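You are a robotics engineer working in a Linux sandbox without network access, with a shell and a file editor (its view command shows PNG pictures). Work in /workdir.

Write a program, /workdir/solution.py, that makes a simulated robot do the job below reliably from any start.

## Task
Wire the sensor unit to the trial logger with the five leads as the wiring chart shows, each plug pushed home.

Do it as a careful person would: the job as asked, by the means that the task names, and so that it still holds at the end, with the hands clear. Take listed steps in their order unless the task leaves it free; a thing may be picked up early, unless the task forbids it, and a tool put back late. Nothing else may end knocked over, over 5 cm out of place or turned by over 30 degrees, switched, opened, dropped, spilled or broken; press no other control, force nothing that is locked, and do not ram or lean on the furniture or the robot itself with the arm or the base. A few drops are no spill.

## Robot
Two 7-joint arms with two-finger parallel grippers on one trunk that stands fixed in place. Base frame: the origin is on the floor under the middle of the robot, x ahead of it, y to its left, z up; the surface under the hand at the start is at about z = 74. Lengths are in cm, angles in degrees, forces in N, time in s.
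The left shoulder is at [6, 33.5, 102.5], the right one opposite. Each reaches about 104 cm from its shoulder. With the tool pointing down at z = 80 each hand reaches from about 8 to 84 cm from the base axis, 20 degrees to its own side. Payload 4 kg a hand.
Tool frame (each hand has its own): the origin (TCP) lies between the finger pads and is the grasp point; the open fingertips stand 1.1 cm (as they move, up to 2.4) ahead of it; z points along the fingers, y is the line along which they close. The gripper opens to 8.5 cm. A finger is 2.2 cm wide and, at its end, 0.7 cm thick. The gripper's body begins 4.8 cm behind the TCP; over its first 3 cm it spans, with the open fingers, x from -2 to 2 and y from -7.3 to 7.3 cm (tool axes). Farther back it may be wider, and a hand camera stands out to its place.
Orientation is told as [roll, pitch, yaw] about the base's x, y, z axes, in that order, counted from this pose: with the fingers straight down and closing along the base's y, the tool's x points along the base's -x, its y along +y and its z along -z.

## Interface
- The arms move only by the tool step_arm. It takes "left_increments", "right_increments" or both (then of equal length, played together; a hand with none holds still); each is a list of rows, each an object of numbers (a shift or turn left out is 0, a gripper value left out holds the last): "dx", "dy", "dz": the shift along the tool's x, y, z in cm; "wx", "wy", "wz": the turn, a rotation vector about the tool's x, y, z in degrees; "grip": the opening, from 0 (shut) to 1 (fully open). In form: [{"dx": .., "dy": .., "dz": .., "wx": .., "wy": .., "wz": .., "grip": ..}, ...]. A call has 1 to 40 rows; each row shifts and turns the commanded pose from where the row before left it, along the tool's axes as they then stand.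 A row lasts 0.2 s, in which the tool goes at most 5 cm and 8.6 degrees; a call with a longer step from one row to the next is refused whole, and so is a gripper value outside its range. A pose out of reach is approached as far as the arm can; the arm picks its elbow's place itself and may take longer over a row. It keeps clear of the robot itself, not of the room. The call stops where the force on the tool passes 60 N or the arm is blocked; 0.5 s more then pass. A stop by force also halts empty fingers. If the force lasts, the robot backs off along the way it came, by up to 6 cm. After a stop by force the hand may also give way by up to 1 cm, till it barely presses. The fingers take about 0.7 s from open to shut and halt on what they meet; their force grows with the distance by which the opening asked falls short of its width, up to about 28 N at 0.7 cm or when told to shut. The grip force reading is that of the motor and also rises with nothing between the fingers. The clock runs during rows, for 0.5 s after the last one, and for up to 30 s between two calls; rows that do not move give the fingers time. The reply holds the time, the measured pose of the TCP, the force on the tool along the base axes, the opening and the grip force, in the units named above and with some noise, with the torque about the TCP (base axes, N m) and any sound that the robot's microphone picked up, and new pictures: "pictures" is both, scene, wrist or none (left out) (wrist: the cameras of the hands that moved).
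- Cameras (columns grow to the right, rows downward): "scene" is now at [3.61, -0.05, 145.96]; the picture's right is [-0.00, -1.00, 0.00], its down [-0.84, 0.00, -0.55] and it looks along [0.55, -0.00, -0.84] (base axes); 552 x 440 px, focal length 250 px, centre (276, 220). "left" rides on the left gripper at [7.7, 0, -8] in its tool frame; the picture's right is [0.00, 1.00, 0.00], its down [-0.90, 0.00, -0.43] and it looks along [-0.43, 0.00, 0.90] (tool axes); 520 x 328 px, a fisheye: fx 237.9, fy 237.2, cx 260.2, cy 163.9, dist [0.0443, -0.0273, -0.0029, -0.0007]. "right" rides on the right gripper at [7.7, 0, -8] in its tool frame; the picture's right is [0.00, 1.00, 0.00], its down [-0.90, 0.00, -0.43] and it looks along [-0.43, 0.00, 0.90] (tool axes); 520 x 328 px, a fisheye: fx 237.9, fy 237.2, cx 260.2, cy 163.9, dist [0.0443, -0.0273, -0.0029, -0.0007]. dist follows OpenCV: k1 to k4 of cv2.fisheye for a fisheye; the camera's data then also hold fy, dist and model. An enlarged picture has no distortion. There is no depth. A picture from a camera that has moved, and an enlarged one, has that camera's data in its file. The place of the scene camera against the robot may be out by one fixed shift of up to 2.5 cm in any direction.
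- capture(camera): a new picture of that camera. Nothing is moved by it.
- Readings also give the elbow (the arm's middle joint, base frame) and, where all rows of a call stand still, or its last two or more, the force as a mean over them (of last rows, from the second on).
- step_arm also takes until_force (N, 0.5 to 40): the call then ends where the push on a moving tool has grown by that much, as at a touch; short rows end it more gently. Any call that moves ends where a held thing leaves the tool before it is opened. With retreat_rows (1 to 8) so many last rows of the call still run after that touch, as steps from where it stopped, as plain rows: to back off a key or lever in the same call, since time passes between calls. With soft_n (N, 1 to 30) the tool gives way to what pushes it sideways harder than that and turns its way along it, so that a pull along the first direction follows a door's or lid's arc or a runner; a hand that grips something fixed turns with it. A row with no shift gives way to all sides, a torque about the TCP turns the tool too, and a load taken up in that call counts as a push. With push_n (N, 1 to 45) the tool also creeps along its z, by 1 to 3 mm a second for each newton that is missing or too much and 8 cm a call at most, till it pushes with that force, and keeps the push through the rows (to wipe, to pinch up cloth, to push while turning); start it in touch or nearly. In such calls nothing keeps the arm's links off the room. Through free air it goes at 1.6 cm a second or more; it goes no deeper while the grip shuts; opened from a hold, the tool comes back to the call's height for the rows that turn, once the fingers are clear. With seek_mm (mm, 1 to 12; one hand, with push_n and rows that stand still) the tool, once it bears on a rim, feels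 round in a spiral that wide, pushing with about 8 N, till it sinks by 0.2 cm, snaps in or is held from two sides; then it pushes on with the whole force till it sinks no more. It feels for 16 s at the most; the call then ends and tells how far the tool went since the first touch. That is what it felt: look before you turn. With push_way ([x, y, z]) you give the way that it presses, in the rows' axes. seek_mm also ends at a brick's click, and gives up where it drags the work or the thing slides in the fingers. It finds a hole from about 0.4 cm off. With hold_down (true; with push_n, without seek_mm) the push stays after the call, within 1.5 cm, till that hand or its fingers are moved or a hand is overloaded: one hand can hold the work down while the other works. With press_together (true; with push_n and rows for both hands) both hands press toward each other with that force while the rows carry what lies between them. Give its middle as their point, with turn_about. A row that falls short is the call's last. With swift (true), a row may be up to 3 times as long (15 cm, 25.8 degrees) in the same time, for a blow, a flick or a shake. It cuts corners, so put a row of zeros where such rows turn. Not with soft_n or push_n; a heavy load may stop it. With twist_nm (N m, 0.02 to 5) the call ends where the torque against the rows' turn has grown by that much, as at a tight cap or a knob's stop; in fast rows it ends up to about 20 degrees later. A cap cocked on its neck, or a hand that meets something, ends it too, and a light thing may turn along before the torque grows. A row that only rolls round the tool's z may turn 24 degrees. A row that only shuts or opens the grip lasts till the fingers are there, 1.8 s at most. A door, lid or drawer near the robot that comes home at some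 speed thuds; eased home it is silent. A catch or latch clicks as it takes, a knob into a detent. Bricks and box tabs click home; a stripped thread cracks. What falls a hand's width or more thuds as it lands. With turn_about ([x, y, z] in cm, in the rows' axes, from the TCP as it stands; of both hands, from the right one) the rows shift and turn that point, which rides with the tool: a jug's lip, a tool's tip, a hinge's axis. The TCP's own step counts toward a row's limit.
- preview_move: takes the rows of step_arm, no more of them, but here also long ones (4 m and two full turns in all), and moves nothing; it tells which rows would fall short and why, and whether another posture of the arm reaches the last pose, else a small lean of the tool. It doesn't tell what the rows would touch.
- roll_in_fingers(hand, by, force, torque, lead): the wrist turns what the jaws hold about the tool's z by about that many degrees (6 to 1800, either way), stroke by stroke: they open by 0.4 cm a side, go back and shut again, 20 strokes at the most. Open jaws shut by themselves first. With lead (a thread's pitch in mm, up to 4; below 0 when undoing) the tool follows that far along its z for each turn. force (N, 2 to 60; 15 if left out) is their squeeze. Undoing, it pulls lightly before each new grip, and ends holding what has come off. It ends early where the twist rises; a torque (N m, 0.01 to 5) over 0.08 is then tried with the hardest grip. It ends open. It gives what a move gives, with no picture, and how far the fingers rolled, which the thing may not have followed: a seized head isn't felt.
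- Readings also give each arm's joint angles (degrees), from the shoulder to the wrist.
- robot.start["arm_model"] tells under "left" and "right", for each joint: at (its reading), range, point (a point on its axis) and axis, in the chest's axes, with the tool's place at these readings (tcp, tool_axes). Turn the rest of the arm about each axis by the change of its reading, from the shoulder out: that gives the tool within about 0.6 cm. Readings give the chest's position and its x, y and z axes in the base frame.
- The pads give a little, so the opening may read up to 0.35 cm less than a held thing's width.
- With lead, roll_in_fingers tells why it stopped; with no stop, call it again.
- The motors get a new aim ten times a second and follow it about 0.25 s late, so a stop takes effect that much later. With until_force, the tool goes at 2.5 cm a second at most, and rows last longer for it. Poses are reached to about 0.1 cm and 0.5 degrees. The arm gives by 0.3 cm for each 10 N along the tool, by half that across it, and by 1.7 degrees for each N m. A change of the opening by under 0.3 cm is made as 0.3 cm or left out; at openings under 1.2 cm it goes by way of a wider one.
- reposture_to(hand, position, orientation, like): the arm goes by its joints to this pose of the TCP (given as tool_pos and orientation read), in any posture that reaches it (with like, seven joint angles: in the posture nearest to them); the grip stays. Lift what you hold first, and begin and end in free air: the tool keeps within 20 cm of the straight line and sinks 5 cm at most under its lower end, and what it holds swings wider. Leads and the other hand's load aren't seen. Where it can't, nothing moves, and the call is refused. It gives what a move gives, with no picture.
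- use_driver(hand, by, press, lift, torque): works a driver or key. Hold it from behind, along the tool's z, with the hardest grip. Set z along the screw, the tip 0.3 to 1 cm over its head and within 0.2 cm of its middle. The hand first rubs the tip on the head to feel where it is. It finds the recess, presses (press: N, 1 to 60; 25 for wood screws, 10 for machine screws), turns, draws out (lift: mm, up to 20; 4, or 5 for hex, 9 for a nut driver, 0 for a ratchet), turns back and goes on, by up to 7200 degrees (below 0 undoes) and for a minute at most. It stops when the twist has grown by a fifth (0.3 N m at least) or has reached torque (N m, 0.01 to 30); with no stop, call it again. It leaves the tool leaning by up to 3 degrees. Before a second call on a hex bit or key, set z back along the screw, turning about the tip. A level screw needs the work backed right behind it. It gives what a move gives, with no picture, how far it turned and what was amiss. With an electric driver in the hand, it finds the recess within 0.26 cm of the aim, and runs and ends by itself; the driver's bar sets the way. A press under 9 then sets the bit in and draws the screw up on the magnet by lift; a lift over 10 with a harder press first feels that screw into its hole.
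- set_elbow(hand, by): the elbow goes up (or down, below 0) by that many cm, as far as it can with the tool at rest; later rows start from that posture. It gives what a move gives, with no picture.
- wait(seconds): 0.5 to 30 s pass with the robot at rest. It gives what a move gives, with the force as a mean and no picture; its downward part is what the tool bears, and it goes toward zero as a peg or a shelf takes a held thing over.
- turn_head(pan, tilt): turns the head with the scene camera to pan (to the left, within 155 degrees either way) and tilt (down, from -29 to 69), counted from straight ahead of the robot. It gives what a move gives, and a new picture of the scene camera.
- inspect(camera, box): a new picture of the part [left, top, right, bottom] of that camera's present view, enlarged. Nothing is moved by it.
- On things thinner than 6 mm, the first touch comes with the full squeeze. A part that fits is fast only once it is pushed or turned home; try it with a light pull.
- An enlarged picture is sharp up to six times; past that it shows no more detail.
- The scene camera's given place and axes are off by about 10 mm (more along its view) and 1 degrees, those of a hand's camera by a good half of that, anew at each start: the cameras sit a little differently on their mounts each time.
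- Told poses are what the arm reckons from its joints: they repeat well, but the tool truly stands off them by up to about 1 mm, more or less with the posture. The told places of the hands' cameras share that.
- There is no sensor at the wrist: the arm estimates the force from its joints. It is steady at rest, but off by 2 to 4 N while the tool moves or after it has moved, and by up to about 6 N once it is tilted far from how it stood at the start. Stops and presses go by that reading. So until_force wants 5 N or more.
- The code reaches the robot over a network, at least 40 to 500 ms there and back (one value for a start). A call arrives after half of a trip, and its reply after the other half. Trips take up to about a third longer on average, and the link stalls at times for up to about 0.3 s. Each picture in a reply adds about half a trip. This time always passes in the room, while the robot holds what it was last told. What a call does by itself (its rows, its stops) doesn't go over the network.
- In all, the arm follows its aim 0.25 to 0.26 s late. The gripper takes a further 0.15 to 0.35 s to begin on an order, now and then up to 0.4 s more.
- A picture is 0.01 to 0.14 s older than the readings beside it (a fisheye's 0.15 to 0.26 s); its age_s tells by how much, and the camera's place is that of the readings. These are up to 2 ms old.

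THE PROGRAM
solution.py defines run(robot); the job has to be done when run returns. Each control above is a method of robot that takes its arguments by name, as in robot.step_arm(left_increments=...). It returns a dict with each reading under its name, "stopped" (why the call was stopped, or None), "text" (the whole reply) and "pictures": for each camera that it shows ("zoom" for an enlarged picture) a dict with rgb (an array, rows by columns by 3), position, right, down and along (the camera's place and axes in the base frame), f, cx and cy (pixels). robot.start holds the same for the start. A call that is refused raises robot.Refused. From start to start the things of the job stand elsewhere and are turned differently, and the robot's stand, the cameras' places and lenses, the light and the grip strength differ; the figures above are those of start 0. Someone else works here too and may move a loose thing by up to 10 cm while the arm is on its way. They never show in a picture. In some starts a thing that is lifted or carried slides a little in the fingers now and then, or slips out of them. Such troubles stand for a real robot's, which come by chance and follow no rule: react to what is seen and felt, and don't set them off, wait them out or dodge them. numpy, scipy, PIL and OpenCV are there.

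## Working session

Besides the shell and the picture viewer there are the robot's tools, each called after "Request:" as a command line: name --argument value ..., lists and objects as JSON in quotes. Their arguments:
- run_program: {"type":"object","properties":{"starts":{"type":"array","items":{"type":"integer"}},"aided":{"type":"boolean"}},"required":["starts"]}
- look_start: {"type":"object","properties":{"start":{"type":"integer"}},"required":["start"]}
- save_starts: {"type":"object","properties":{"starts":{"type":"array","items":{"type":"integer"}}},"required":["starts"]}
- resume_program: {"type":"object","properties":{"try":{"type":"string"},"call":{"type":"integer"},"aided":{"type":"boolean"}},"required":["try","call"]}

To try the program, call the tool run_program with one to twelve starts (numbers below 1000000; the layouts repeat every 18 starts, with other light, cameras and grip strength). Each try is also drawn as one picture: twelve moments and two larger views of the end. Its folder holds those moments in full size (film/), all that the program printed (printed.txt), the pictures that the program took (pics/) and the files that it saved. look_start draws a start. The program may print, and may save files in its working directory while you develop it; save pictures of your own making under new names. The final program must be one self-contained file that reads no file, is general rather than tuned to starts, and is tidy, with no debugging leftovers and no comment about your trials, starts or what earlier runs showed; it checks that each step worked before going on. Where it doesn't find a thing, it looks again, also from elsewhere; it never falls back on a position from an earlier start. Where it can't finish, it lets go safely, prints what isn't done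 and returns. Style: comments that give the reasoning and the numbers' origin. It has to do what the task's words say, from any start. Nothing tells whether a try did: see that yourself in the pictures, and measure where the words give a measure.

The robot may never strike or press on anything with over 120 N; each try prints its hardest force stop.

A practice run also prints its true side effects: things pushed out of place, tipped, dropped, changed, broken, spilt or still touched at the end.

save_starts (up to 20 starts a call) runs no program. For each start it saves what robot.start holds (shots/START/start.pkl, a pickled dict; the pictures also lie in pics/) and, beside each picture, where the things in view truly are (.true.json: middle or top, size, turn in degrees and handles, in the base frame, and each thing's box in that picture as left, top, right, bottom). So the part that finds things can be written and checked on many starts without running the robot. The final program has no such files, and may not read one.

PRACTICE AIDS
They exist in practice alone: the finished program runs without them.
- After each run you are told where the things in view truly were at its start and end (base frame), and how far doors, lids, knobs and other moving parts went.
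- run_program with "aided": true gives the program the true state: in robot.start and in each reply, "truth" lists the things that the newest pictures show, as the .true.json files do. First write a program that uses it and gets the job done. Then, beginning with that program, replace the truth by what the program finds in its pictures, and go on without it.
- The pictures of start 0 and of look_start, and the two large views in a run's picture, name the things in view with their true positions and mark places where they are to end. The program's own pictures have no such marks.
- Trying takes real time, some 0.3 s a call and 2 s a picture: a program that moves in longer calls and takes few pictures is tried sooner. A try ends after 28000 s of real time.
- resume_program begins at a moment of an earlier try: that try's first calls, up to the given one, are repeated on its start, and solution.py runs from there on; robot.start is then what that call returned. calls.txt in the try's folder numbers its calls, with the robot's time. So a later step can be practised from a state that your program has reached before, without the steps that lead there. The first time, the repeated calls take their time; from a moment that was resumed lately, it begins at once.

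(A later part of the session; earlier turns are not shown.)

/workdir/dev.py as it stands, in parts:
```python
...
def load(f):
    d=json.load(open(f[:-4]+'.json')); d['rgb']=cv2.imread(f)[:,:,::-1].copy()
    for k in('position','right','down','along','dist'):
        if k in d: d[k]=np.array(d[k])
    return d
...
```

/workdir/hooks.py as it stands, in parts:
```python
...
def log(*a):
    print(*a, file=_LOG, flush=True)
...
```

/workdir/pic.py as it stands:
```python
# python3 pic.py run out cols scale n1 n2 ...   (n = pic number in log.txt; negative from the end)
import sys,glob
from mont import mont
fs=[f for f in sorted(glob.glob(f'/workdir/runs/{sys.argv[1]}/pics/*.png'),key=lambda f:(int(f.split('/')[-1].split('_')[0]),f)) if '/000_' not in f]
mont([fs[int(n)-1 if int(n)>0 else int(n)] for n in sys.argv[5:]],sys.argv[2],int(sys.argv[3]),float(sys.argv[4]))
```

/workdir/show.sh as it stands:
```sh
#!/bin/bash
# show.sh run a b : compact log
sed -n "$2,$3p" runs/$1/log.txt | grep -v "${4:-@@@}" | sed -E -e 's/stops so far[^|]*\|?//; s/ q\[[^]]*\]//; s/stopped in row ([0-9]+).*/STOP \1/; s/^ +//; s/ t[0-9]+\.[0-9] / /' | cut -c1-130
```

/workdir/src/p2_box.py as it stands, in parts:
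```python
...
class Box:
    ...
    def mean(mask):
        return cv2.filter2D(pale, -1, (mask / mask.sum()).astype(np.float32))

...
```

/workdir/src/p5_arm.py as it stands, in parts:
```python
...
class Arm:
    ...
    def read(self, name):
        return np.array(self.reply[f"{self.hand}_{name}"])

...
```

```bash
cd /workdir; grep  " #2[678][0-9] " runs/030_start12600/log.txt | cut -c1-400; python3 -c "
import pickle
s=pickle.load(open('shots/0/start.pkl','rb'))
print(s['arm_model']['right']['range'])
"; cat runs/030_start12600/printed.txt | head
```

```text
   #260 capture right pic67
   #261 step t518.5 r [54.42,17.83,83.77] o40.0,-54.8 F[-0.3,-0.5,0.0] w2.83/0.2 q[20,74,-38,38,-4,74,93] 
   #262 step t519.6 r [52.94,19.67,81.65] o40.0,-56.3 F[-0.9,-0.6,-0.5] w2.83/0.0 q[21,74,-38,43,-4,68,92] 
   #263 step t522.5 r [52.85,19.61,76.61] o40.0,-56.8 F[-0.5,-0.1,-0.7] w2.83/0.0 q[21,78,-37,44,-4,64,94] 
   #264 step t524.1 r [52.86,19.59,76.73] o40.0,-56.8 F[-1.1,-0.6,0.2] w1.41/36.7 q[21,77,-37,44,-4,64,94] 
   #265 step t525.3 r [52.91,19.57,80.63] o40.0,-56.3 F[-0.4,-1.0,-0.6] w1.41/36.8 q[21,74,-38,43,-4,67,93] 
   #267 inspect right pic68
   #268 step t528.5 r [52.93,19.69,89.68] o40.0,-56.5 F[0.1,0.1,-1.2] w1.41/37.3 q[22,68,-38,40,-5,75,88] 
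   #269 repo t531.5 r [49.92,25.46,89.39] o2.4,-12.0 F[0.3,-1.4,-0.5] w1.41/36.6 q[38,64,-43,40,32,72,105] 
   #270 repo t534.0 r [63.36,22.73,93.32] o-27.8,17.7 F[-1.4,0.3,-0.4] w1.41/37.0 q[39,64,-42,36,57,69,131] 
   #272 capture right pic69
   #273 step t537.5 r [69.9,24.71,86.76] o-47.6,17.6 F[-0.4,-0.3,0.4] w1.41/37.2 q[41,66,-26,51,77,42,103] 
   #275 inspect right pic70
   #276 step t540.4 r [69.86,24.73,85.85] o-49.1,17.5 F[-0.3,0.3,0.8] w1.41/36.9 q[42,66,-23,53,80,40,98] 
   #277 step t542.8 r [70.04,24.61,84.16] o-49.4,17.3 F[-1.5,-2.8,5.5] w1.41/36.5 q[42,68,-23,54,83,38,94] 
   #278 step t544.8 r [70.01,24.59,83.28] o-52.5,17.0 F[-3.7,-2.6,2.7] w1.41/37.1 q[44,68,-18,57,88,36,85] [S: arm was blocked; the commanded pose is now the measured one] | stops so far: 1 | stopped in row 3 (right hand): the arm was blocked; the commanded pose is now the measured one
   #279 step t546.6 r [70.0,24.58,83.27] o-52.5,16.9 F[-0.4,-1.1,0.7] w2.24/0.0 q[44,68,-18,57,88,36,84] stops so far: 1
   #280 step t548.3 r [66.37,23.43,86.3] o-52.4,17.5 F[0.5,0.3,1.8] w2.24/0.1 q[45,61,-17,66,90,38,80] stops so far: 1
   #282 inspect right pic71
   #283 step t551.5 r [70.73,24.71,85.86] o-52.3,17.2 F[-0.6,-0.2,1.0] w2.24/0.0 q[43,66,-19,55,84,37,91] stops so far: 1
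   #284 step t552.9 r [70.72,24.71,85.84] o-52.4,17.2 F[-0.7,-0.4,0.9] w0.61/2.9 q[43,66,-19,55,84,37,90] stops so far: 1
   #285 step t554.8 r [70.72,24.78,85.27] o-55.1,17.2 F[-3.5,-3.4,2.7] w0.72/6.9 q[45,66,-15,58,89,35,82] [S: arm was blocked; the commanded pose is now the measured one] | stops so far: 2 | stopped in row 3 (right hand): the arm was blocked; the commanded pose is now the measured one
   #286 step t556.8 r [70.71,24.76,85.26] o-54.9,17.0 F[-0.3,-0.5,1.2] w2.2/0.0 q[45,66,-15,58,89,35,82] stops so far: 2
   #287 step t558.4 r [66.95,23.61,87.94] o-54.9,17.1 F[0.4,-0.2,0.2] w2.2/0.0 q[47,60,-14,67,92,36,76] stops so far: 2
   #289 inspect right pic72
[[-175.0, 175.0], [-126.0, 126.0], [-175.0, 175.0], [2.0, 145.0], [-175.0, 175.0], [-117.0, 117.0], [-175.0, 175.0]]
Setback: the red plug is not in its socket.
Setback: the red lead could not be laid out anew.
Setback: the red lead could not be laid out anew.
Setback: the left arm was stopped on its way.
Setback: the red lead could not be laid out anew.
Setback: the red lead could not be laid out anew.
Not done: the red lead is not in the sensor unit.
Not done: the red lead is not in the trial logger.
^^^^^^^^^^^^^^^^^^^^^^^^^
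  File "solution.py", line 1941, in call
```

```bash
cd /workdir; for r in runs/0{25,26,27,28,29,30}_start*; do if [ -f $r/log.txt ]; then n=$(grep -c "arm was blocked" $r/log.txt); if [ $n -gt 0 ]; then echo $r $n; grep "arm was blocked" $r/log.txt | head -3 | cut -c1-200; fi; fi; done
```

```text
runs/030_start12600 6
   #278 step t544.8 r [70.01,24.59,83.28] o-52.5,17.0 F[-3.7,-2.6,2.7] w1.41/37.1 q[44,68,-18,57,88,36,85] [S: arm was blocked; the commanded pose is now the measured one] | stops so far: 1 | stopped 
   #285 step t554.8 r [70.72,24.78,85.27] o-55.1,17.2 F[-3.5,-3.4,2.7] w0.72/6.9 q[45,66,-15,58,89,35,82] [S: arm was blocked; the commanded pose is now the measured one] | stops so far: 2 | stopped i
   #292 step t565.1 r [70.55,24.75,85.5] o-57.8,16.5 F[-4.4,-2.8,2.7] w0.61/35.0 q[47,66,-10,61,95,33,73] [S: arm was blocked; the commanded pose is now the measured one] | stops so far: 3 | stopped i
```

```bash
cd /workdir; cat > pushes.py <<'E'
import glob,re,sys,json
rows=[]
for r in sorted(glob.glob('runs/02[3-9]_start*')+glob.glob('runs/03*_start*')):
    try: L=open(r+'/log.txt').read().split('\n')
    except: continue
    for i,l in enumerate(L):
        if l.startswith('>> push'):
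            prev=[x for x in L[max(0,i-8):i] if ' step t' in x]
            nxt=[x for x in L[i:i+5] if ' step t' in x]
            if not prev or not nxt: continue
            def p(x):
                m=re.search(r' ([lr]) (\[.*?\]) o(.*?),(.*?) F(\[.*?\]) w(.*?)/.*? q(\[.*?\])',x)
                return m.group(1),json.loads(m.group(2)),float(m.group(3)),float(m.group(4)),json.loads(m.group(5)),json.loads(m.group(7))
            a,b=p(prev[-1]),p(nxt[0])
            rows.append((r[5:],a,b,'snap' in nxt[0],'[S:' in nxt[0],l))
print(len(rows))
import numpy as np
for r,a,b,s,st,l in sorted(rows,key=lambda x:-abs(x[2][5][0]) if x[2][5][0]>0 else 0)[:25]:
    print(r,a[0],a[1],a[2],'->',b[2],'dz',round(b[1][2]-a[1][2],2),b[4],a[5],b[5],s,st)
print()
for r,a,b,s,st,l in sorted(rows,key=lambda x:abs(x[2][5][5]))[:25]:
    print(r,a[0],a[1],a[2],'->',b[2],'dz',round(b[1][2]-a[1][2],2),b[4],a[5],b[5],s,st)
E
python3 pushes.py
```

```text
723
023_start16 l [63.39, 20.94, 83.75] -48.9 -> -50.3 dz -2.44 [0.3, 1.0, 19.5] [66, 63, 68, 123, -138, 36, -91] [66, 69, 68, 124, -146, 40, -90] True False
029_start2 r [63.86, -14.87, 83.9] -40.9 -> -42.6 dz -2.22 [-0.2, 0.1, 22.2] [54, 47, 48, 115, -126, 24, -80] [56, 53, 51, 117, -135, 30, -76] True False
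030_start12600 r [70.34, 24.58, 85.37] -63.8 -> -67.2 dz -0.24 [-5.1, -5.1, 4.2] [51, 66, -2, 65, 108, 33, 54] [53, 67, 0, 67, 114, 36, 45] False True
026_start17 r [63.14, -21.54, 84.05] -41.9 -> -44.0 dz -1.8 [-5.2, -1.1, 25.1] [50, 46, 47, 120, -137, 23, -71] [52, 51, 50, 122, -144, 30, -68] True False
023_start17 r [63.19, -21.41, 83.67] -40.3 -> -42.6 dz -1.54 [-4.5, -0.4, 32.3] [49, 45, 46, 119, -132, 21, -76] [51, 51, 50, 121, -140, 28, -72] True False
023_start9 r [58.65, 25.26, 83.86] -53.8 -> -55.4 dz -2.04 [4.5, 0.8, 22.2] [50, 73, -40, 55, 100, 73, 70] [51, 75, -39, 55, 103, 73, 67] True False
025_start10817 r [63.38, -21.35, 84.11] -39.2 -> -40.6 dz -2.06 [-3.4, -1.9, 22.9] [49, 45, 47, 117, -123, 20, -84] [51, 50, 51, 119, -131, 27, -80] True False
030_start12600 r [70.4, 24.67, 85.48] -60.6 -> -63.8 dz -0.13 [-3.3, -2.3, 3.2] [50, 65, -5, 63, 101, 32, 63] [51, 66, -2, 65, 107, 34, 54] False True
025_start5409 r [58.72, 25.38, 83.89] -49.2 -> -51.0 dz -2.0 [-2.1, -5.6, 24.1] [49, 73, -44, 52, 97, 74, 76] [50, 75, -42, 52, 99, 73, 72] True False
023_start11 r [54.1, 21.8, 83.88] -50.3 -> -52.2 dz -1.95 [-1.9, -6.2, 23.9] [48, 71, -46, 63, 99, 82, 64] [49, 73, -46, 63, 102, 82, 60] True False
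023_start16 l [65.52, -17.01, 84.23] -41.6 -> -42.4 dz -2.79 [-1.1, 5.1, 12.7] [49, 68, -16, 46, 62, 64, 86] [49, 69, -15, 47, 63, 62, 82] True False
025_start7211 r [54.14, 21.82, 83.67] -49.6 -> -51.2 dz -2.21 [0.0, -4.0, 21.6] [48, 71, -47, 62, 99, 82, 64] [49, 74, -46, 62, 101, 82, 61] True False
030_start12600 r [70.53, 24.62, 85.6] -57.6 -> -60.8 dz -0.11 [-2.9, -3.2, 2.2] [47, 65, -9, 61, 94, 33, 74] [49, 66, -6, 63, 100, 33, 64] False True
030_start23103 r [58.92, 25.37, 83.57] -49.8 -> -51.3 dz -1.53 [-1.2, -3.2, 21.4] [49, 74, -44, 52, 98, 73, 76] [49, 74, -42, 53, 100, 72, 71] True False
024_start5 r [54.98, 30.68, 84.19] -49.4 -> -50.9 dz -2.57 [1.6, -2.3, 22.8] [48, 72, -48, 60, -76, -66, -100] [48, 74, -47, 61, -72, -66, -105] True False
024_start19 l [55.01, -25.12, 83.86] -39.8 -> -41.0 dz -1.57 [-0.7, 2.5, 13.5] [46, 69, -47, 57, 89, 71, 82] [47, 70, -45, 58, 90, 70, 78] True False
029_start16 l [65.6, -16.85, 83.88] -41.7 -> -42.9 dz -2.21 [-3.5, 2.9, 21.1] [46, 69, -25, 46, 70, 67, 84] [47, 70, -23, 48, 71, 65, 80] True False
030_start12600 r [70.63, 24.66, 85.6] -54.8 -> -57.8 dz -0.1 [-4.4, -2.8, 2.7] [45, 66, -14, 58, 88, 35, 83] [47, 66, -10, 61, 95, 33, 73] False True
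030_start22141 l [55.19, -25.11, 84.07] -40.2 -> -41.9 dz -2.0 [-2.6, 4.7, 24.3] [46, 69, -47, 56, 89, 72, 81] [47, 71, -46, 58, 92, 71, 77] True False
023_start1 l [55.15, -25.04, 84.1] -39.6 -> -40.8 dz -2.04 [-3.1, 0.4, 20.2] [46, 69, -47, 57, 88, 71, 82] [46, 70, -45, 58, 90, 69, 78] True False
024_start30 r [54.7, 22.78, 84.26] -39.8 -> -41.0 dz -1.96 [5.9, -2.8, 21.0] [44, 70, -52, 57, 92, 79, 76] [46, 72, -50, 58, 93, 78, 73] True False
025_start11705 r [55.05, 30.5, 84.2] -40.1 -> -41.8 dz -1.93 [0.1, -2.0, 24.8] [46, 72, -54, 52, 94, 67, 93] [46, 74, -53, 54, 98, 66, 89] True False
025_start11705 r [54.65, 26.85, 84.05] -39.7 -> -41.3 dz -1.95 [-0.1, -3.2, 25.5] [46, 72, -55, 54, 95, 75, 85] [46, 74, -54, 55, 98, 74, 80] True False
025_start1801 l [55.17, -25.13, 84.24] -38.3 -> -39.6 dz -2.25 [-1.1, 5.5, 24.3] [46, 69, -48, 55, 87, 72, 84] [46, 70, -46, 56, 89, 70, 80] True False
025_start9916 l [65.59, -16.72, 84.05] -39.4 -> -40.7 dz -1.89 [-3.3, 7.6, 22.8] [45, 68, -26, 46, 68, 67, 87] [46, 70, -24, 47, 69, 65, 84] True False

026_start13 l [63.29, 29.62, 84.45] -37.3 -> -39.1 dz -2.34 [4.6, 3.0, 20.5] [26, 38, 15, 111, -101, -16, -117] [30, 42, 20, 113, -80, -14, -142] True False
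026_start13 l [64.29, 22.36, 83.88] -31.1 -> -32.9 dz -1.68 [-2.6, 1.1, 26.5] [3, 40, -20, 106, -102, -23, -91] [7, 41, -14, 108, -90, -21, -105] True False
026_start4 r [67.8, -10.59, 84.29] -38.6 -> -39.7 dz -2.43 [2.8, 1.0, 13.8] [25, 44, -5, 98, -98, -22, -105] [28, 46, -2, 99, -87, -21, -118] True False
025_start6310 r [66.48, -8.91, 84.27] -39.4 -> -41.2 dz -1.95 [-2.0, -1.8, 25.4] [30, 43, -2, 99, -98, -23, -109] [33, 46, 1, 101, -86, -22, -124] True False
025_start8113 l [64.3, 22.41, 83.9] -30.4 -> -32.2 dz -1.72 [-0.8, 1.4, 19.7] [1, 40, -22, 105, -104, -26, -89] [5, 41, -17, 108, -92, -22, -103] True False
028_start4 r [68.41, -10.45, 83.84] -40.1 -> -41.9 dz -1.74 [0.0, -4.8, 21.0] [26, 44, -4, 99, -90, -21, -112] [26, 47, -4, 100, -76, -22, -126] True False
030_start16428 l [55.88, 35.26, 84.37] -28.9 -> -30.8 dz -2.08 [-1.1, 1.2, 35.9] [-54, 50, -64, 118, -100, -27, -36] [-52, 51, -58, 121, -85, -22, -48] True False
023_start13 l [64.26, 22.3, 83.89] -30.6 -> -32.5 dz -1.59 [-1.1, 0.4, 26.4] [1, 40, -23, 105, -103, -26, -90] [5, 41, -18, 108, -91, -23, -104] True False
024_start0 l [69.61, 9.07, 84.07] -40.9 -> -42.8 dz -2.34 [2.0, 3.3, 23.0] [24, 46, -7, 96, -89, -21, -109] [24, 48, -7, 98, -72, -23, -127] True False
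024_start3 l [56.2, 15.12, 83.99] -30.3 -> -32.5 dz -1.77 [-1.3, 1.2, 29.9] [17, 34, -15, 116, -97, -23, -106] [19, 37, -13, 118, -81, -23, -124] True False
028_start13 l [64.28, 22.34, 84.09] -30.3 -> -31.9 dz -2.1 [-0.2, 0.9, 22.6] [0, 40, -24, 105, -104, -27, -89] [4, 42, -19, 107, -92, -23, -102] True False
029_start1 l [65.98, -9.08, 84.2] -40.4 -> -41.7 dz -2.29 [-1.4, -2.9, 16.3] [15, 55, -36, 87, 92, 24, 105] [16, 56, -34, 89, 104, 23, 92] True False
029_start2 l [58.55, 22.35, 84.36] -30.9 -> -32.3 dz -2.38 [-0.8, 0.9, 21.6] [-2, 34, -23, 118, -85, -18, -101] [-3, 39, -26, 120, -68, -23, -118] True False
029_start4 r [67.71, -6.4, 84.03] -40.3 -> -41.7 dz -2.63 [1.4, -4.1, 19.3] [31, 46, -4, 95, -99, -25, -107] [34, 49, 0, 97, -87, -23, -122] True False
023_start4 r [67.86, -6.59, 84.12] -40.2 -> -41.9 dz -2.51 [2.8, -0.9, 19.0] [29, 46, -6, 95, -98, -26, -107] [32, 48, -2, 97, -86, -24, -121] True False
023_start4 l [69.44, 5.42, 85.17] -40.8 -> -43.3 dz -0.49 [-5.2, 4.8, 35.9] [25, 46, -11, 93, 84, 25, 78] [27, 47, -8, 95, 94, 24, 67] False False
023_start4 l [69.43, 5.47, 85.19] -41.1 -> -43.4 dz -0.73 [-5.7, 4.9, 33.5] [26, 46, -9, 93, 84, 24, 78] [28, 47, -6, 95, 94, 24, 65] True False
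024_start18 l [69.59, 9.03, 84.09] -39.8 -> -41.6 dz -2.03 [0.1, 1.5, 22.3] [20, 46, -12, 96, -91, -23, -104] [22, 48, -10, 97, -78, -24, -119] True False
024_start2 l [58.37, 22.34, 83.81] -30.5 -> -32.3 dz -2.12 [0.1, -1.8, 23.4] [-2, 35, -24, 118, -84, -19, -102] [-4, 40, -27, 120, -67, -24, -118] True False
025_start2704 r [67.97, -6.55, 84.08] -40.8 -> -42.7 dz -2.2 [-0.9, -4.6, 26.5] [30, 46, -5, 96, -96, -25, -109] [32, 48, -2, 97, -84, -24, -124] True False
028_start2 l [58.41, 22.34, 83.95] -30.7 -> -32.6 dz -2.04 [-2.6, 0.8, 27.5] [-1, 35, -23, 118, -84, -19, -102] [-3, 39, -26, 120, -67, -24, -119] True False
028_start4 r [67.93, -6.51, 83.84] -39.7 -> -41.2 dz -1.94 [1.5, -2.3, 19.3] [28, 46, -7, 95, -98, -26, -106] [31, 48, -4, 96, -88, -24, -118] True False
029_start13 l [64.07, 22.28, 84.15] -34.1 -> -36.1 dz -2.13 [1.4, 2.0, 27.1] [6, 39, -16, 109, -90, -22, -105] [6, 42, -16, 111, -74, -24, -122] True False
030_start13556 l [58.05, 18.25, 84.12] -30.5 -> -32.3 dz -1.71 [-2.4, -1.1, 22.7] [4, 36, -24, 116, -91, -22, -101] [5, 38, -23, 118, -75, -24, -116] True False
030_start18328 r [67.98, -6.53, 83.94] -39.3 -> -41.1 dz -2.0 [0.8, -2.8, 27.3] [28, 46, -7, 94, -101, -26, -104] [31, 48, -3, 96, -91, -24, -117] True False
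```

```bash
cd /workdir; cat >> pushes.py <<'E'
print()
out=[]
for r,a,b,s,st,l in rows:
    d=float(l.split()[3]); sh=np.array([6,33.5 if a[0]=='l' else -33.5,102.5])
    reach=np.linalg.norm((np.array(a[1])-sh)[:2]); err=d+2+(b[1][2]-a[1][2])
    out.append((reach,err,b[4][2],b[4][2]/err,s,a[2]-b[2],r,a[2],a[5]))
out.sort(key=lambda x:x[0])
R=np.array([o[:6] for o in out],float)
for lo in range(40,95,5):
    m=(R[:,0]>=lo)&(R[:,0]<lo+5)
    if m.any(): print(lo,m.sum(),'err %.2f F %.1f k %.1f (min %.1f) snap %.2f dlean %.2f'%(R[m,1].mean(),R[m,2].mean(),np.median(R[m,3]),R[m,3].min(),R[m,4].mean(),R[m,5].mean()))
for o in out[-22:]: print(np.round(o[:4],2),o[4:])
print('nosnap')
for o in out:
    if not o[4]: print(np.round(o[:4],2),o[4],round(o[5],1),o[6:])
E
python3 pushes.py | sed -n '53,200p'
```

```text
45 18 err 1.46 F 26.2 k 18.7 (min 15.2) snap 1.00 dlean 1.83
50 53 err 1.54 F 25.7 k 16.6 (min 11.4) snap 1.00 dlean 1.87
55 102 err 1.70 F 24.8 k 14.8 (min 1.8) snap 0.96 dlean 1.91
60 191 err 1.77 F 25.0 k 14.2 (min -0.7) snap 0.86 dlean 1.88
65 151 err 1.75 F 23.8 k 13.9 (min 8.0) snap 0.93 dlean 1.77
70 103 err 1.74 F 22.5 k 13.0 (min 6.1) snap 0.99 dlean 1.65
75 76 err 1.71 F 21.3 k 12.9 (min 7.0) snap 1.00 dlean 1.59
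80 20 err 1.72 F 20.2 k 12.0 (min 8.3) snap 1.00 dlean 1.61
85 9 err 3.18 F 7.3 k 0.9 (min 0.5) snap 0.33 dlean 2.57
[81.14  1.73 18.4  10.64] (True, 1.8999999999999986, '029_start16', -42.5, [39, 62, -29, 66, 80, 37, 100])
[81.5   1.31 12.3   9.39] (True, 1.2999999999999972, '023_start16', -40.7, [38, 63, -31, 63, 77, 40, 106])
[81.5   1.8  20.9  11.61] (True, 1.8999999999999986, '025_start9916', -40.7, [39, 63, -30, 62, 76, 40, 105])
[81.64  1.82 21.9  12.03] (True, 1.5, '025_start5409', -40.7, [42, 69, -45, 55, 88, 57, 98])
[81.87  1.51 18.6  12.32] (True, 1.4000000000000057, '023_start9', -40.3, [42, 69, -45, 54, 87, 57, 99])
[81.95  1.83 23.1  12.62] (True, 1.8999999999999986, '030_start23103', -38.9, [43, 70, -46, 51, 85, 59, 102])
[82.37  1.85 22.3  12.05] (True, 1.5, '023_start6', -40.6, [40, 66, -34, 57, 77, 47, 104])
[82.41  1.81 22.1  12.21] (True, 1.8000000000000043, '030_start19284', -40.3, [40, 66, -34, 56, 76, 47, 105])
[83.09  1.81 20.4  11.27] (True, 1.7999999999999972, '023_start10', -40.7, [40, 70, -32, 45, 74, 56, 100])
[83.11  1.54 16.6  10.78] (True, 1.5, '023_start4', -40.9, [38, 62, -22, 60, 64, 33, 116])
[83.13  1.86 25.6  13.76] (True, 1.3999999999999986, '025_start6310', -39.5, [37, 72, -41, 44, 80, 60, 102])
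[83.14  1.72 18.6  10.81] (True, 1.6999999999999957, '029_start4', -50.1, [44, 69, -28, 54, -92, -54, -98])
[83.2   1.85 15.4   8.32] (True, 1.3999999999999986, '029_start10', -39.6, [39, 70, -34, 44, 74, 57, 102])
[85.36  1.88 21.   11.17] (True, 1.7999999999999972, '025_start8113', -40.5, [42, 69, -36, 49, 74, 46, 115])
[86.28  1.71 15.8   9.24] (True, 1.8999999999999986, '024_start18', -49.1, [41, 67, -23, 54, 83, 39, 95])
[86.47  3.04  2.7   0.89] (False, 3.1000000000000014, '030_start12600', -49.4, [42, 68, -23, 54, 83, 38, 94])
[86.5  1.4 11.2  8. ] (True, 0.8000000000000043, '024_start0', -48.8, [41, 67, -23, 54, 82, 38, 96])
[86.68  4.09  4.2   1.03] (False, 3.4000000000000057, '030_start12600', -63.8, [51, 66, -2, 65, 108, 33, 54])
[86.78  4.2   3.2   0.76] (False, 3.1999999999999957, '030_start12600', -60.6, [50, 65, -5, 63, 101, 32, 63])
[86.85  4.2   2.2   0.52] (False, 3.1999999999999957, '030_start12600', -57.6, [47, 65, -9, 61, 94, 33, 74])
[86.95  4.22  2.7   0.64] (False, 3.0, '030_start12600', -54.8, [45, 66, -14, 58, 88, 35, 83])
[87.05  3.9   2.7   0.69] (False, 2.700000000000003, '030_start12600', -52.4, [43, 66, -19, 55, 84, 37, 90])
nosnap
[57.26  1.73 23.4  13.53] False 1.7 ('026_start11', -40.0, [22, 43, -33, 114, -77, -46, -128])
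[57.35  3.14 48.5  15.45] False 2.8 ('024_start30', -39.0, [13, 37, -21, 118, 123, 23, 52])
[57.41  3.08 45.7  14.84] False 2.7 ('024_start30', -39.1, [14, 36, -20, 118, 124, 22, 50])
[57.41  2.99  5.4   1.81] False 2.2 ('024_start30', -39.5, [12, 37, -22, 118, 125, 23, 50])
[60.43  2.16 23.3  10.79] False 2.4 ('030_start19284', -38.0, [17, 40, -13, 110, -77, -23, -121])
[60.97  1.23 25.   20.33] False 1.8 ('028_start9', -41.1, [16, 45, -34, 110, 109, 40, 59])
[61.67  1.39 21.4  15.4 ] False 1.4 ('023_start16', -44.3, [16, 44, -22, 110, -70, -39, -132])
[62.01  2.92 38.8  13.29] False 2.6 ('029_start2', -40.2, [-12, 49, -49, 110, -68, -38, -103])
[62.25  1.61 20.7  12.86] False 1.9 ('028_start4', -40.7, [-8, 44, -29, 110, -65, -30, -119])
[62.66  3.17 42.1  13.28] False 2.8 ('023_start16', -43.9, [16, 43, -20, 108, -73, -36, -128])
[63.11  1.25 23.1  18.48] False 1.8 ('028_start4', -50.7, [-1, 48, -29, 114, -47, -46, -141])
[63.41  1.14 15.6  13.68] False 1.1 ('025_start7211', -41.8, [31, 55, -43, 93, 93, 66, 57])
[63.49  1.31 21.9  16.72] False 1.7 ('028_start2', -42.4, [19, 46, -27, 107, -70, -36, -123])
[63.72  3.04 39.2  12.89] False 3.0 ('028_start4', -50.5, [-1, 47, -28, 113, -49, -43, -138])
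[63.74  1.35 23.7  17.56] False 1.6 ('026_start2', -40.8, [20, 45, -26, 105, -76, -34, -118])
[63.77  1.48 24.4  16.49] False 1.7 ('029_start2', -40.5, [18, 45, -27, 105, -75, -33, -117])
[63.78  3.22 41.9  13.01] False 2.9 ('028_start4', -50.4, [-1, 47, -28, 113, -49, -43, -139])
[63.8   3.14 39.8  12.68] False 3.0 ('028_start4', -50.4, [-1, 47, -28, 113, -49, -43, -138])
[63.85  3.1  41.1  13.26] False 2.8 ('028_start4', -50.4, [-1, 47, -28, 113, -50, -43, -138])
[63.9   3.12 41.1  13.17] False 3.2 ('028_start4', -50.1, [-1, 47, -28, 113, -50, -42, -137])
[64.11  1.78 25.7  14.44] False 1.7 ('025_start4508', -38.5, [28, 46, -22, 98, -95, -40, -112])
[64.17  3.15 41.2  13.08] False 2.6 ('028_start4', -40.3, [5, 42, -17, 105, -77, -24, -114])
[64.18  3.18 43.3  13.62] False 2.6 ('028_start4', -40.3, [3, 42, -19, 105, -76, -25, -114])
[64.18  3.09 39.1  12.65] False 2.5 ('028_start4', -39.6, [0, 43, -24, 104, -79, -28, -109])
[64.18  3.14 42.5  13.54] False 2.5 ('028_start4', -40.1, [3, 42, -21, 104, -78, -26, -112])
[64.25  3.07 37.6  12.25] False 2.6 ('028_start4', -39.4, [3, 42, -20, 104, -81, -24, -109])
[64.25  3.12 38.8  12.44] False 2.4 ('028_start4', -39.8, [-1, 43, -25, 104, -78, -28, -110])
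[64.25  3.12 39.2  12.56] False 2.7 ('028_start4', -39.7, [-1, 44, -26, 104, -78, -29, -110])
[64.26  3.15 41.8  13.27] False 2.5 ('028_start4', -39.8, [1, 43, -23, 104, -78, -27, -110])
[64.27  3.2  38.7  12.09] False 2.7 ('028_start4', -39.3, [1, 43, -22, 104, -80, -26, -109])
[64.39  1.56 22.2  14.23] False 1.3 ('026_start2', -40.5, [29, 49, -25, 94, 85, 49, 62])
[65.49  1.85 20.   10.81] False 1.8 ('029_start10', -39.2, [10, 50, -35, 98, -85, -44, -109])
[66.44  3.12 36.7  11.76] False 2.2 ('029_start10', -39.1, [10, 49, -34, 95, -88, -43, -106])
[67.02  2.12 27.5  12.97] False 1.9 ('030_start16428', -49.7, [39, 64, -42, 78, -86, -80, -127])
[68.48  1.54 23.1  15.  ] False 1.7 ('023_start4', -41.4, [26, 46, -10, 95, 90, 26, 71])
[68.54  2.13 29.1  13.66] False 2.2 ('023_start6', -40.9, [35, 48, -10, 92, -99, -31, -108])
[68.84  2.84 37.1  13.06] False 1.9 ('029_start5', -39.6, [38, 62, -48, 75, 88, 74, 68])
[69.38  3.17 35.9  11.32] False 2.5 ('023_start4', -40.8, [25, 46, -11, 93, 84, 25, 78])
[69.61  3.14 34.3  10.92] False 2.4 ('023_start6', -40.8, [33, 47, -11, 90, -102, -31, -102])
[69.87  2.2  29.6  13.45] False 2.5 ('026_start4', -42.3, [12, 54, -42, 94, -77, -43, -102])
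[69.91  2.09 23.7  11.34] False 1.7 ('030_start15469', -39.7, [38, 60, -44, 80, 91, 63, 72])
[70.53  2.15 19.7   9.16] False 2.0 ('028_start2', -39.8, [35, 62, -44, 75, -91, -67, -109])
[86.47  3.04  2.7   0.89] False 3.1 ('030_start12600', -49.4, [42, 68, -23, 54, 83, 38, 94])
[86.68  4.09  4.2   1.03] False 3.4 ('030_start12600', -63.8, [51, 66, -2, 65, 108, 33, 54])
[86.78  4.2   3.2   0.76] False 3.2 ('030_start12600', -60.6, [50, 65, -5, 63, 101, 32, 63])
[86.85  4.2   2.2   0.52] False 3.2 ('030_start12600', -57.6, [47, 65, -9, 61, 94, 33, 74])
[86.95  4.22  2.7   0.64] False 3.0 ('030_start12600', -54.8, [45, 66, -14, 58, 88, 35, 83])
[87.05  3.9   2.7   0.69] False 2.7 ('030_start12600', -52.4, [43, 66, -19, 55, 84, 37, 90])
```

```bash
cd /workdir; grep -n "revisit" runs/030_start12600/log.txt | head; n=$(grep -n ">> revisit" runs/030_start12600/log.txt | head -1 | cut -d: -f1); ./show.sh 030_start12600 $((n-14)) $((n+50)); python3 pic.py 030_start12600 v/a.png 3 1 pic71 pic76 pic122; sed -n 1,146p src/p2_box.py
```

```text
890:>> revisit [red 0]
907:!! revisit the red plug is not in its socket
1293:>> revisit [blue 1]
1315:    self.revisit(colour, which)
1320:  File "solution.py", line 1519, in revisit
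>> look []
#493 inspect scene pic117
#494 inspect scene pic118
#495 inspect scene pic119
= follow_box [<box [71.6, 17.07, 78.86] -92.3> 0.67]
= follow_box [<box [70.73, -7.85, 78.88] -103.8> 0.61]
>> recheck []
#496 inspect scene pic120
= fit_plug [<white [71.21, 9.08, 80.64] az22.2 el-89.6> 0.90]
= measure_rise 0.18
= fit_plug [<yellow [71.56, 17.06, 80.6] az14.7 el-89.4> 0.97]
= measure_rise 0.14
= fit_plug [<red [71.9, 25.09, 81.6] az-31.7 el-89.7> 0.97]
= measure_rise 1.14
>> revisit [red 0]
>> reach_socket [red 0]
#497 step l [41.98,54.04,102.02] o27.9,-65.0 F[0.2,0.3,0.8] w2.24/0.2 
#498 repo l [63.1,25.55,93.4] o-19.8,-2.4 F[-0.8,1.6,1.7] w2.24/0.1 
>> sight_box [left 0]
#500 capture left pic121
= follow_box [<box [71.5, 17.09, 78.86] -92.5> 0.66]
= solve_sightings [[0.22,0.21,-0.53,0.14,0.29,0.42] [<box [71.54, 17.09, 78.84] -92.1>] 0.15]
= refine_box None
= sight_box .
= reach_socket [left <red [-0.16, 0.0, 2.62] az0.0 el50.0> [-182.40 7 20]]
#501 step l [66.86,25.22,86.17] o-40.0,-2.5 F[0.4,0.0,1.4] w2.24/0.1 
>> see_home [left red 0 -182.40 False]
#503 inspect left pic122
!! see_home the red plug is not in its socket
>> leave_socket [left <red [-0.16, 0.0, 2.62] az0.0 el50.0> 0 [-182.40 7 20]]
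#504 step l [62.96,25.48,93.24] o-20.3,-2.2 F[-0.3,1.5,-0.6] w2.24/0.1 
!! revisit the red plug is not in its socket
!! recheck the red plug is not in its socket
>> rest [left]
#505 repo l [41.98,54.03,102.01] o27.9,-65.0 F[0.0,1.0,-1.3] w2.24/0.1 
>> look []
#506 inspect scene pic123
#507 inspect scene pic124
#508 inspect scene pic125
= follow_box [<box [71.63, 17.08, 78.84] -92.2> 0.68]
= follow_box [<box [70.73, -7.85, 78.88] -104.0> 0.61]
= sight_lead L(0 red {} None)
= options red searching:0 laying_out1:10 crowd []
>> try_searching [L(0 red {} None)]
>> look_closer []
#509 step l [41.99,54.03,102.01] o27.9,-65.0 F[0.0,0.9,-1.3] w8.51/0.1 
#510 repo l [64.04,28.82,110.13] o25.3,-129.9 F[0.0,0.3,0.7] w8.51/0.0 
#512 capture left pic126
>> rest [left]
#513 repo l [41.97,54.04,102.0] o28.2,-65.1 F[-0.1,-0.3,1.4] w8.51/0.1 
#514 step r [42.02,-54.01,101.99] o27.9,65.1 F[-1.6,-0.5,0.4] w8.51/0.1 
#515 repo r [59.31,-17.34,110.22] o24.9,130.1 F[-1.7,-2.0,0.6] w8.51/0.0 
#517 capture right pic127
>> rest [right]
#518 repo r [41.99,-53.97,102.02] o28.0,64.9 F[0.0,-1.3,-0.5] w8.51/0.1 
= try_searching True
>> look []
#519 inspect scene pic128
#520 inspect scene pic129
#521 inspect scene pic130
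= follow_box [<box [71.63, 17.08, 78.84] -92.2> 0.68]
= follow_box [<box [70.73, -7.85, 78.88] -103.8> 0.62]
= sight_lead L(0 red {} None)
= options red searching:0 laying_out1:10 crowd []
>> try_laying_out [L(0 red {} None) 1]


# ---------------------------------------------------------------------------
# The two boxes
# ---------------------------------------------------------------------------
PRINT_STEP = 0.15        # cm a cell; the lettering's strokes are about this wide


class Box:
    """`middle` is the middle socket's mouth; `yaw` points along the row of sockets, to the
    right as one reads the labels. The labels are on the side that faces the robot."""

    def __init__(self, middle, yaw, print_=None):
        self.middle, self.yaw, self.print = np.array(middle, float), float(yaw), print_

    def moved(self, middle, yaw):
        return Box(middle, yaw, self.print)

    def learn_print(self, pictures):
        self.print = print_of(*self.top_plan(PRINT_STEP, -0.4).draw(pictures), PRINT_STEP)

    def point(self, right, back=0.0, up=0.0):
        right, back, up = (np.asarray(v, float)[..., None] for v in (right, back, up))
        return self.middle + right * heading(self.yaw) + back * heading(self.yaw + 90) + up * UP

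    def local(self, points):
        return (points - self.middle) @ np.array([heading(self.yaw), heading(self.yaw + 90), UP]).T

    def socket(self, index):
        return self.point((np.asarray(index) - 2) * PITCH)

    def corners(self, margin=0.0):
        signs = np.array(list(itertools.product((-1, 1), (-1, 1), (0, -1))))
        return self.point(*(signs * [BOX_HALF_LENGTH + margin, BOX_HALF_WIDTH + margin, BOX_HEIGHT]).T)

    def distance(self, points):
        """From the box's surface; below zero inside it."""
        d = (np.abs(self.local(points) + [0, 0, BOX_HEIGHT / 2])
             - [BOX_HALF_LENGTH, BOX_HALF_WIDTH, BOX_HEIGHT / 2])
        return np.linalg.norm(np.maximum(d, 0), axis=-1) + np.minimum(d.max(-1), 0)

    def top_plan(self, step, margin=0.0):
        return Plan(self.middle, self.yaw, (BOX_HALF_LENGTH + margin, BOX_HALF_WIDTH + margin), step)


def paleness(rgb):
    """High on the white rings and print, low on both the red and the dark top."""
    return rgb[..., 1:].min(-1)


def ring_response(rgb, step):
    """How much each cell of a plan looks like a socket: a pale ring, dark inside and all round."""
    pale = np.log(paleness(rgb) + 15)
    n = int(1.6 / step)
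    x, y = np.meshgrid(*[np.arange(-n, n + 1) * step] * 2)
    r, quarter = np.hypot(x, y), (np.arctan2(y, x) + np.pi / 4) // (np.pi / 2) % 4

    def mean(mask):
        return cv2.filter2D(pale, -1, (mask / mask.sum()).astype(np.float32))

    ring = (r > HOLE_RADIUS + 0.1) & (r < RING_RADIUS - 0.1)
    around = (r > RING_RADIUS + 0.15) & (r < 1.6)
    rims = np.min([mean(ring & (quarter == k)) - mean(around & (quarter == k)) for k in range(4)], 0)
    return np.maximum(np.minimum(rims, 2 * (mean(ring) - mean(r < HOLE_RADIUS - 0.1))), 0)


def is_free(picture, socket):
    """A free socket responds with 0.45 or more, one with a plug in it with under 0.25."""
    plan = Plan(socket, 0, (2.2, 2.2), 0.1)
    response = ring_response(plan.draw([picture])[0], plan.step)
    return response[np.linalg.norm(plan.points - socket, axis=2) < 0.4].max() > 0.4


def find_rows(picture, plan):
    """The two best rows of five free sockets on a plan, as (score, box, whether it is red)."""
    rgb, seen = plan.draw([picture])
    response = cv2.dilate(ring_response(rgb, plan.step) * seen, np.ones((3, 3), np.uint8))
    best, best_yaw = np.zeros_like(response), np.zeros_like(response)
    for yaw in np.arange(-150.0, -29.0, 1.5):       # the labels face the robot, within 60 degrees
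        stride = plan.directions @ heading(yaw) * PITCH / plan.step
        five = [cv2.warpAffine(response, np.c_[np.eye(2), k * stride], response.shape[::-1]) for k in range(-2, 3)]
        total = 0.5 * (np.mean(five, 0) + np.min(five, 0))
        best_yaw[total > best] = yaw
        best = np.maximum(best, total)
    best, rows = blur(best, 1.0), []
    for _ in range(2):
        row, column = np.unravel_index(best.argmax(), best.shape)
        box = Box(plan.place((column, row)), float(best_yaw[row, column]))
        top = box.distance(plan.points) < 0.1
        red, green, _ = np.median(rgb[top], 0)
        rows.append((float(best[row, column]), box, bool(red > 1.6 * green)))
        best[box.distance(plan.points) < 4] = 0
    return rows


def sight_rings(picture, box):
    """The pixel of each free socket's middle, for a box that is known to about 0.2 cm in
    this picture. Gives (socket index, pixel) pairs."""
    sightings = []
    for index in range(5):
        near = box.socket(index)
        if not picture.inside(picture.project(near + RING_RADIUS * heading([0, 90, 180, 270])), 4).all():
            continue

        def ring(x, _):
            angles = np.arange(0, 360, 12)
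            return near + [x[0], x[1], 0] + (RING_RADIUS + x[2]) * heading(angles), heading(angles + 90)

        x, found = fit_outline([picture], ring, [0.25, 0.25, 0.06], paler=True)
        if found.mean() > 0.75:
            sightings.append((index, picture.project(near + [x[0], x[1], 0])))
    return sightings


def print_of(rgb, seen, step):
    """The rings and lettering on a plan, without the shading."""
    pale = np.log(paleness(rgb) + 15)
    return (blur(pale, 0.15 / step) - blur(pale, 0.9 / step)) * cv2.erode(seen.astype(np.float32), np.ones((7, 7)))


def track_box(pictures, box, shift, turn):
    """Where the box's top matches its remembered print best, within `shift` cm and `turn` degrees
    of where it was. The print still shows when plugs fill the sockets. Gives (box, match)."""
    step = PRINT_STEP
    plan = box.top_plan(step, shift + BOX_HALF_LENGTH * np.sin(np.radians(turn)) + 0.5)
    image = print_of(*plan.draw(pictures), step)
    angles = np.arange(-turn, turn + 0.1, 1.5)
    turns = [cv2.getRotationMatrix2D(tuple(map(float, plan.half)), -angle, 1) for angle in angles]
    # A fine chequer is laid over the picture, or a blank patch would match anything.
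    chequer = np.float32(np.indices(image.shape).sum(0) % 2 - 0.5) * 0.4 * box.print.std()
    match = np.array([cv2.matchTemplate(cv2.warpAffine(image, m, image.shape[::-1]) + chequer, box.print,
                                        cv2.TM_CCOEFF_NORMED) for m in turns])
    inner = match[1:-1, 1:-1, 1:-1]
    best = np.array(np.unravel_index(inner.argmax(), inner.shape)) + 1
    offset = [peak_offset(*(match[tuple(best + k * d)] for k in (-1, 0, 1))) for d in np.eye(3, dtype=int)]
    cell = (best + offset)[:0:-1] + np.array(box.print.shape[::-1]) // 2
    middle = plan.place(cv2.invertAffineTransform(turns[best[0]]) @ [*cell, 1])
    return box.moved(middle, box.yaw + angles[best[0]] + 1.5 * offset[0]), float(inner.max())


def follow_box(pictures, box):
    """Finds the box again. Someone may have moved it by 10 cm, but as plugs and cords hide more
    and more of its print, another place has to match clearly better than the old one."""
    near, match = track_box(pictures, box, 1.5, 4.5)
    far, far_match = track_box(pictures, box, 13, 36)
    return track_box(pictures, far, 1, 4.5) if far_match > match + 0.1 else (near, match)Traceback (most recent call last):
  File "/workdir/pic.py", line 5, in <module>
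    mont([fs[int(n)-1 if int(n)>0 else int(n)] for n in sys.argv[5:]],sys.argv[2],int(sys.argv[3]),float(sys.argv[4]))
                         ~~~^^^
ValueError: invalid literal for int() with base 10: 'pic71'
```

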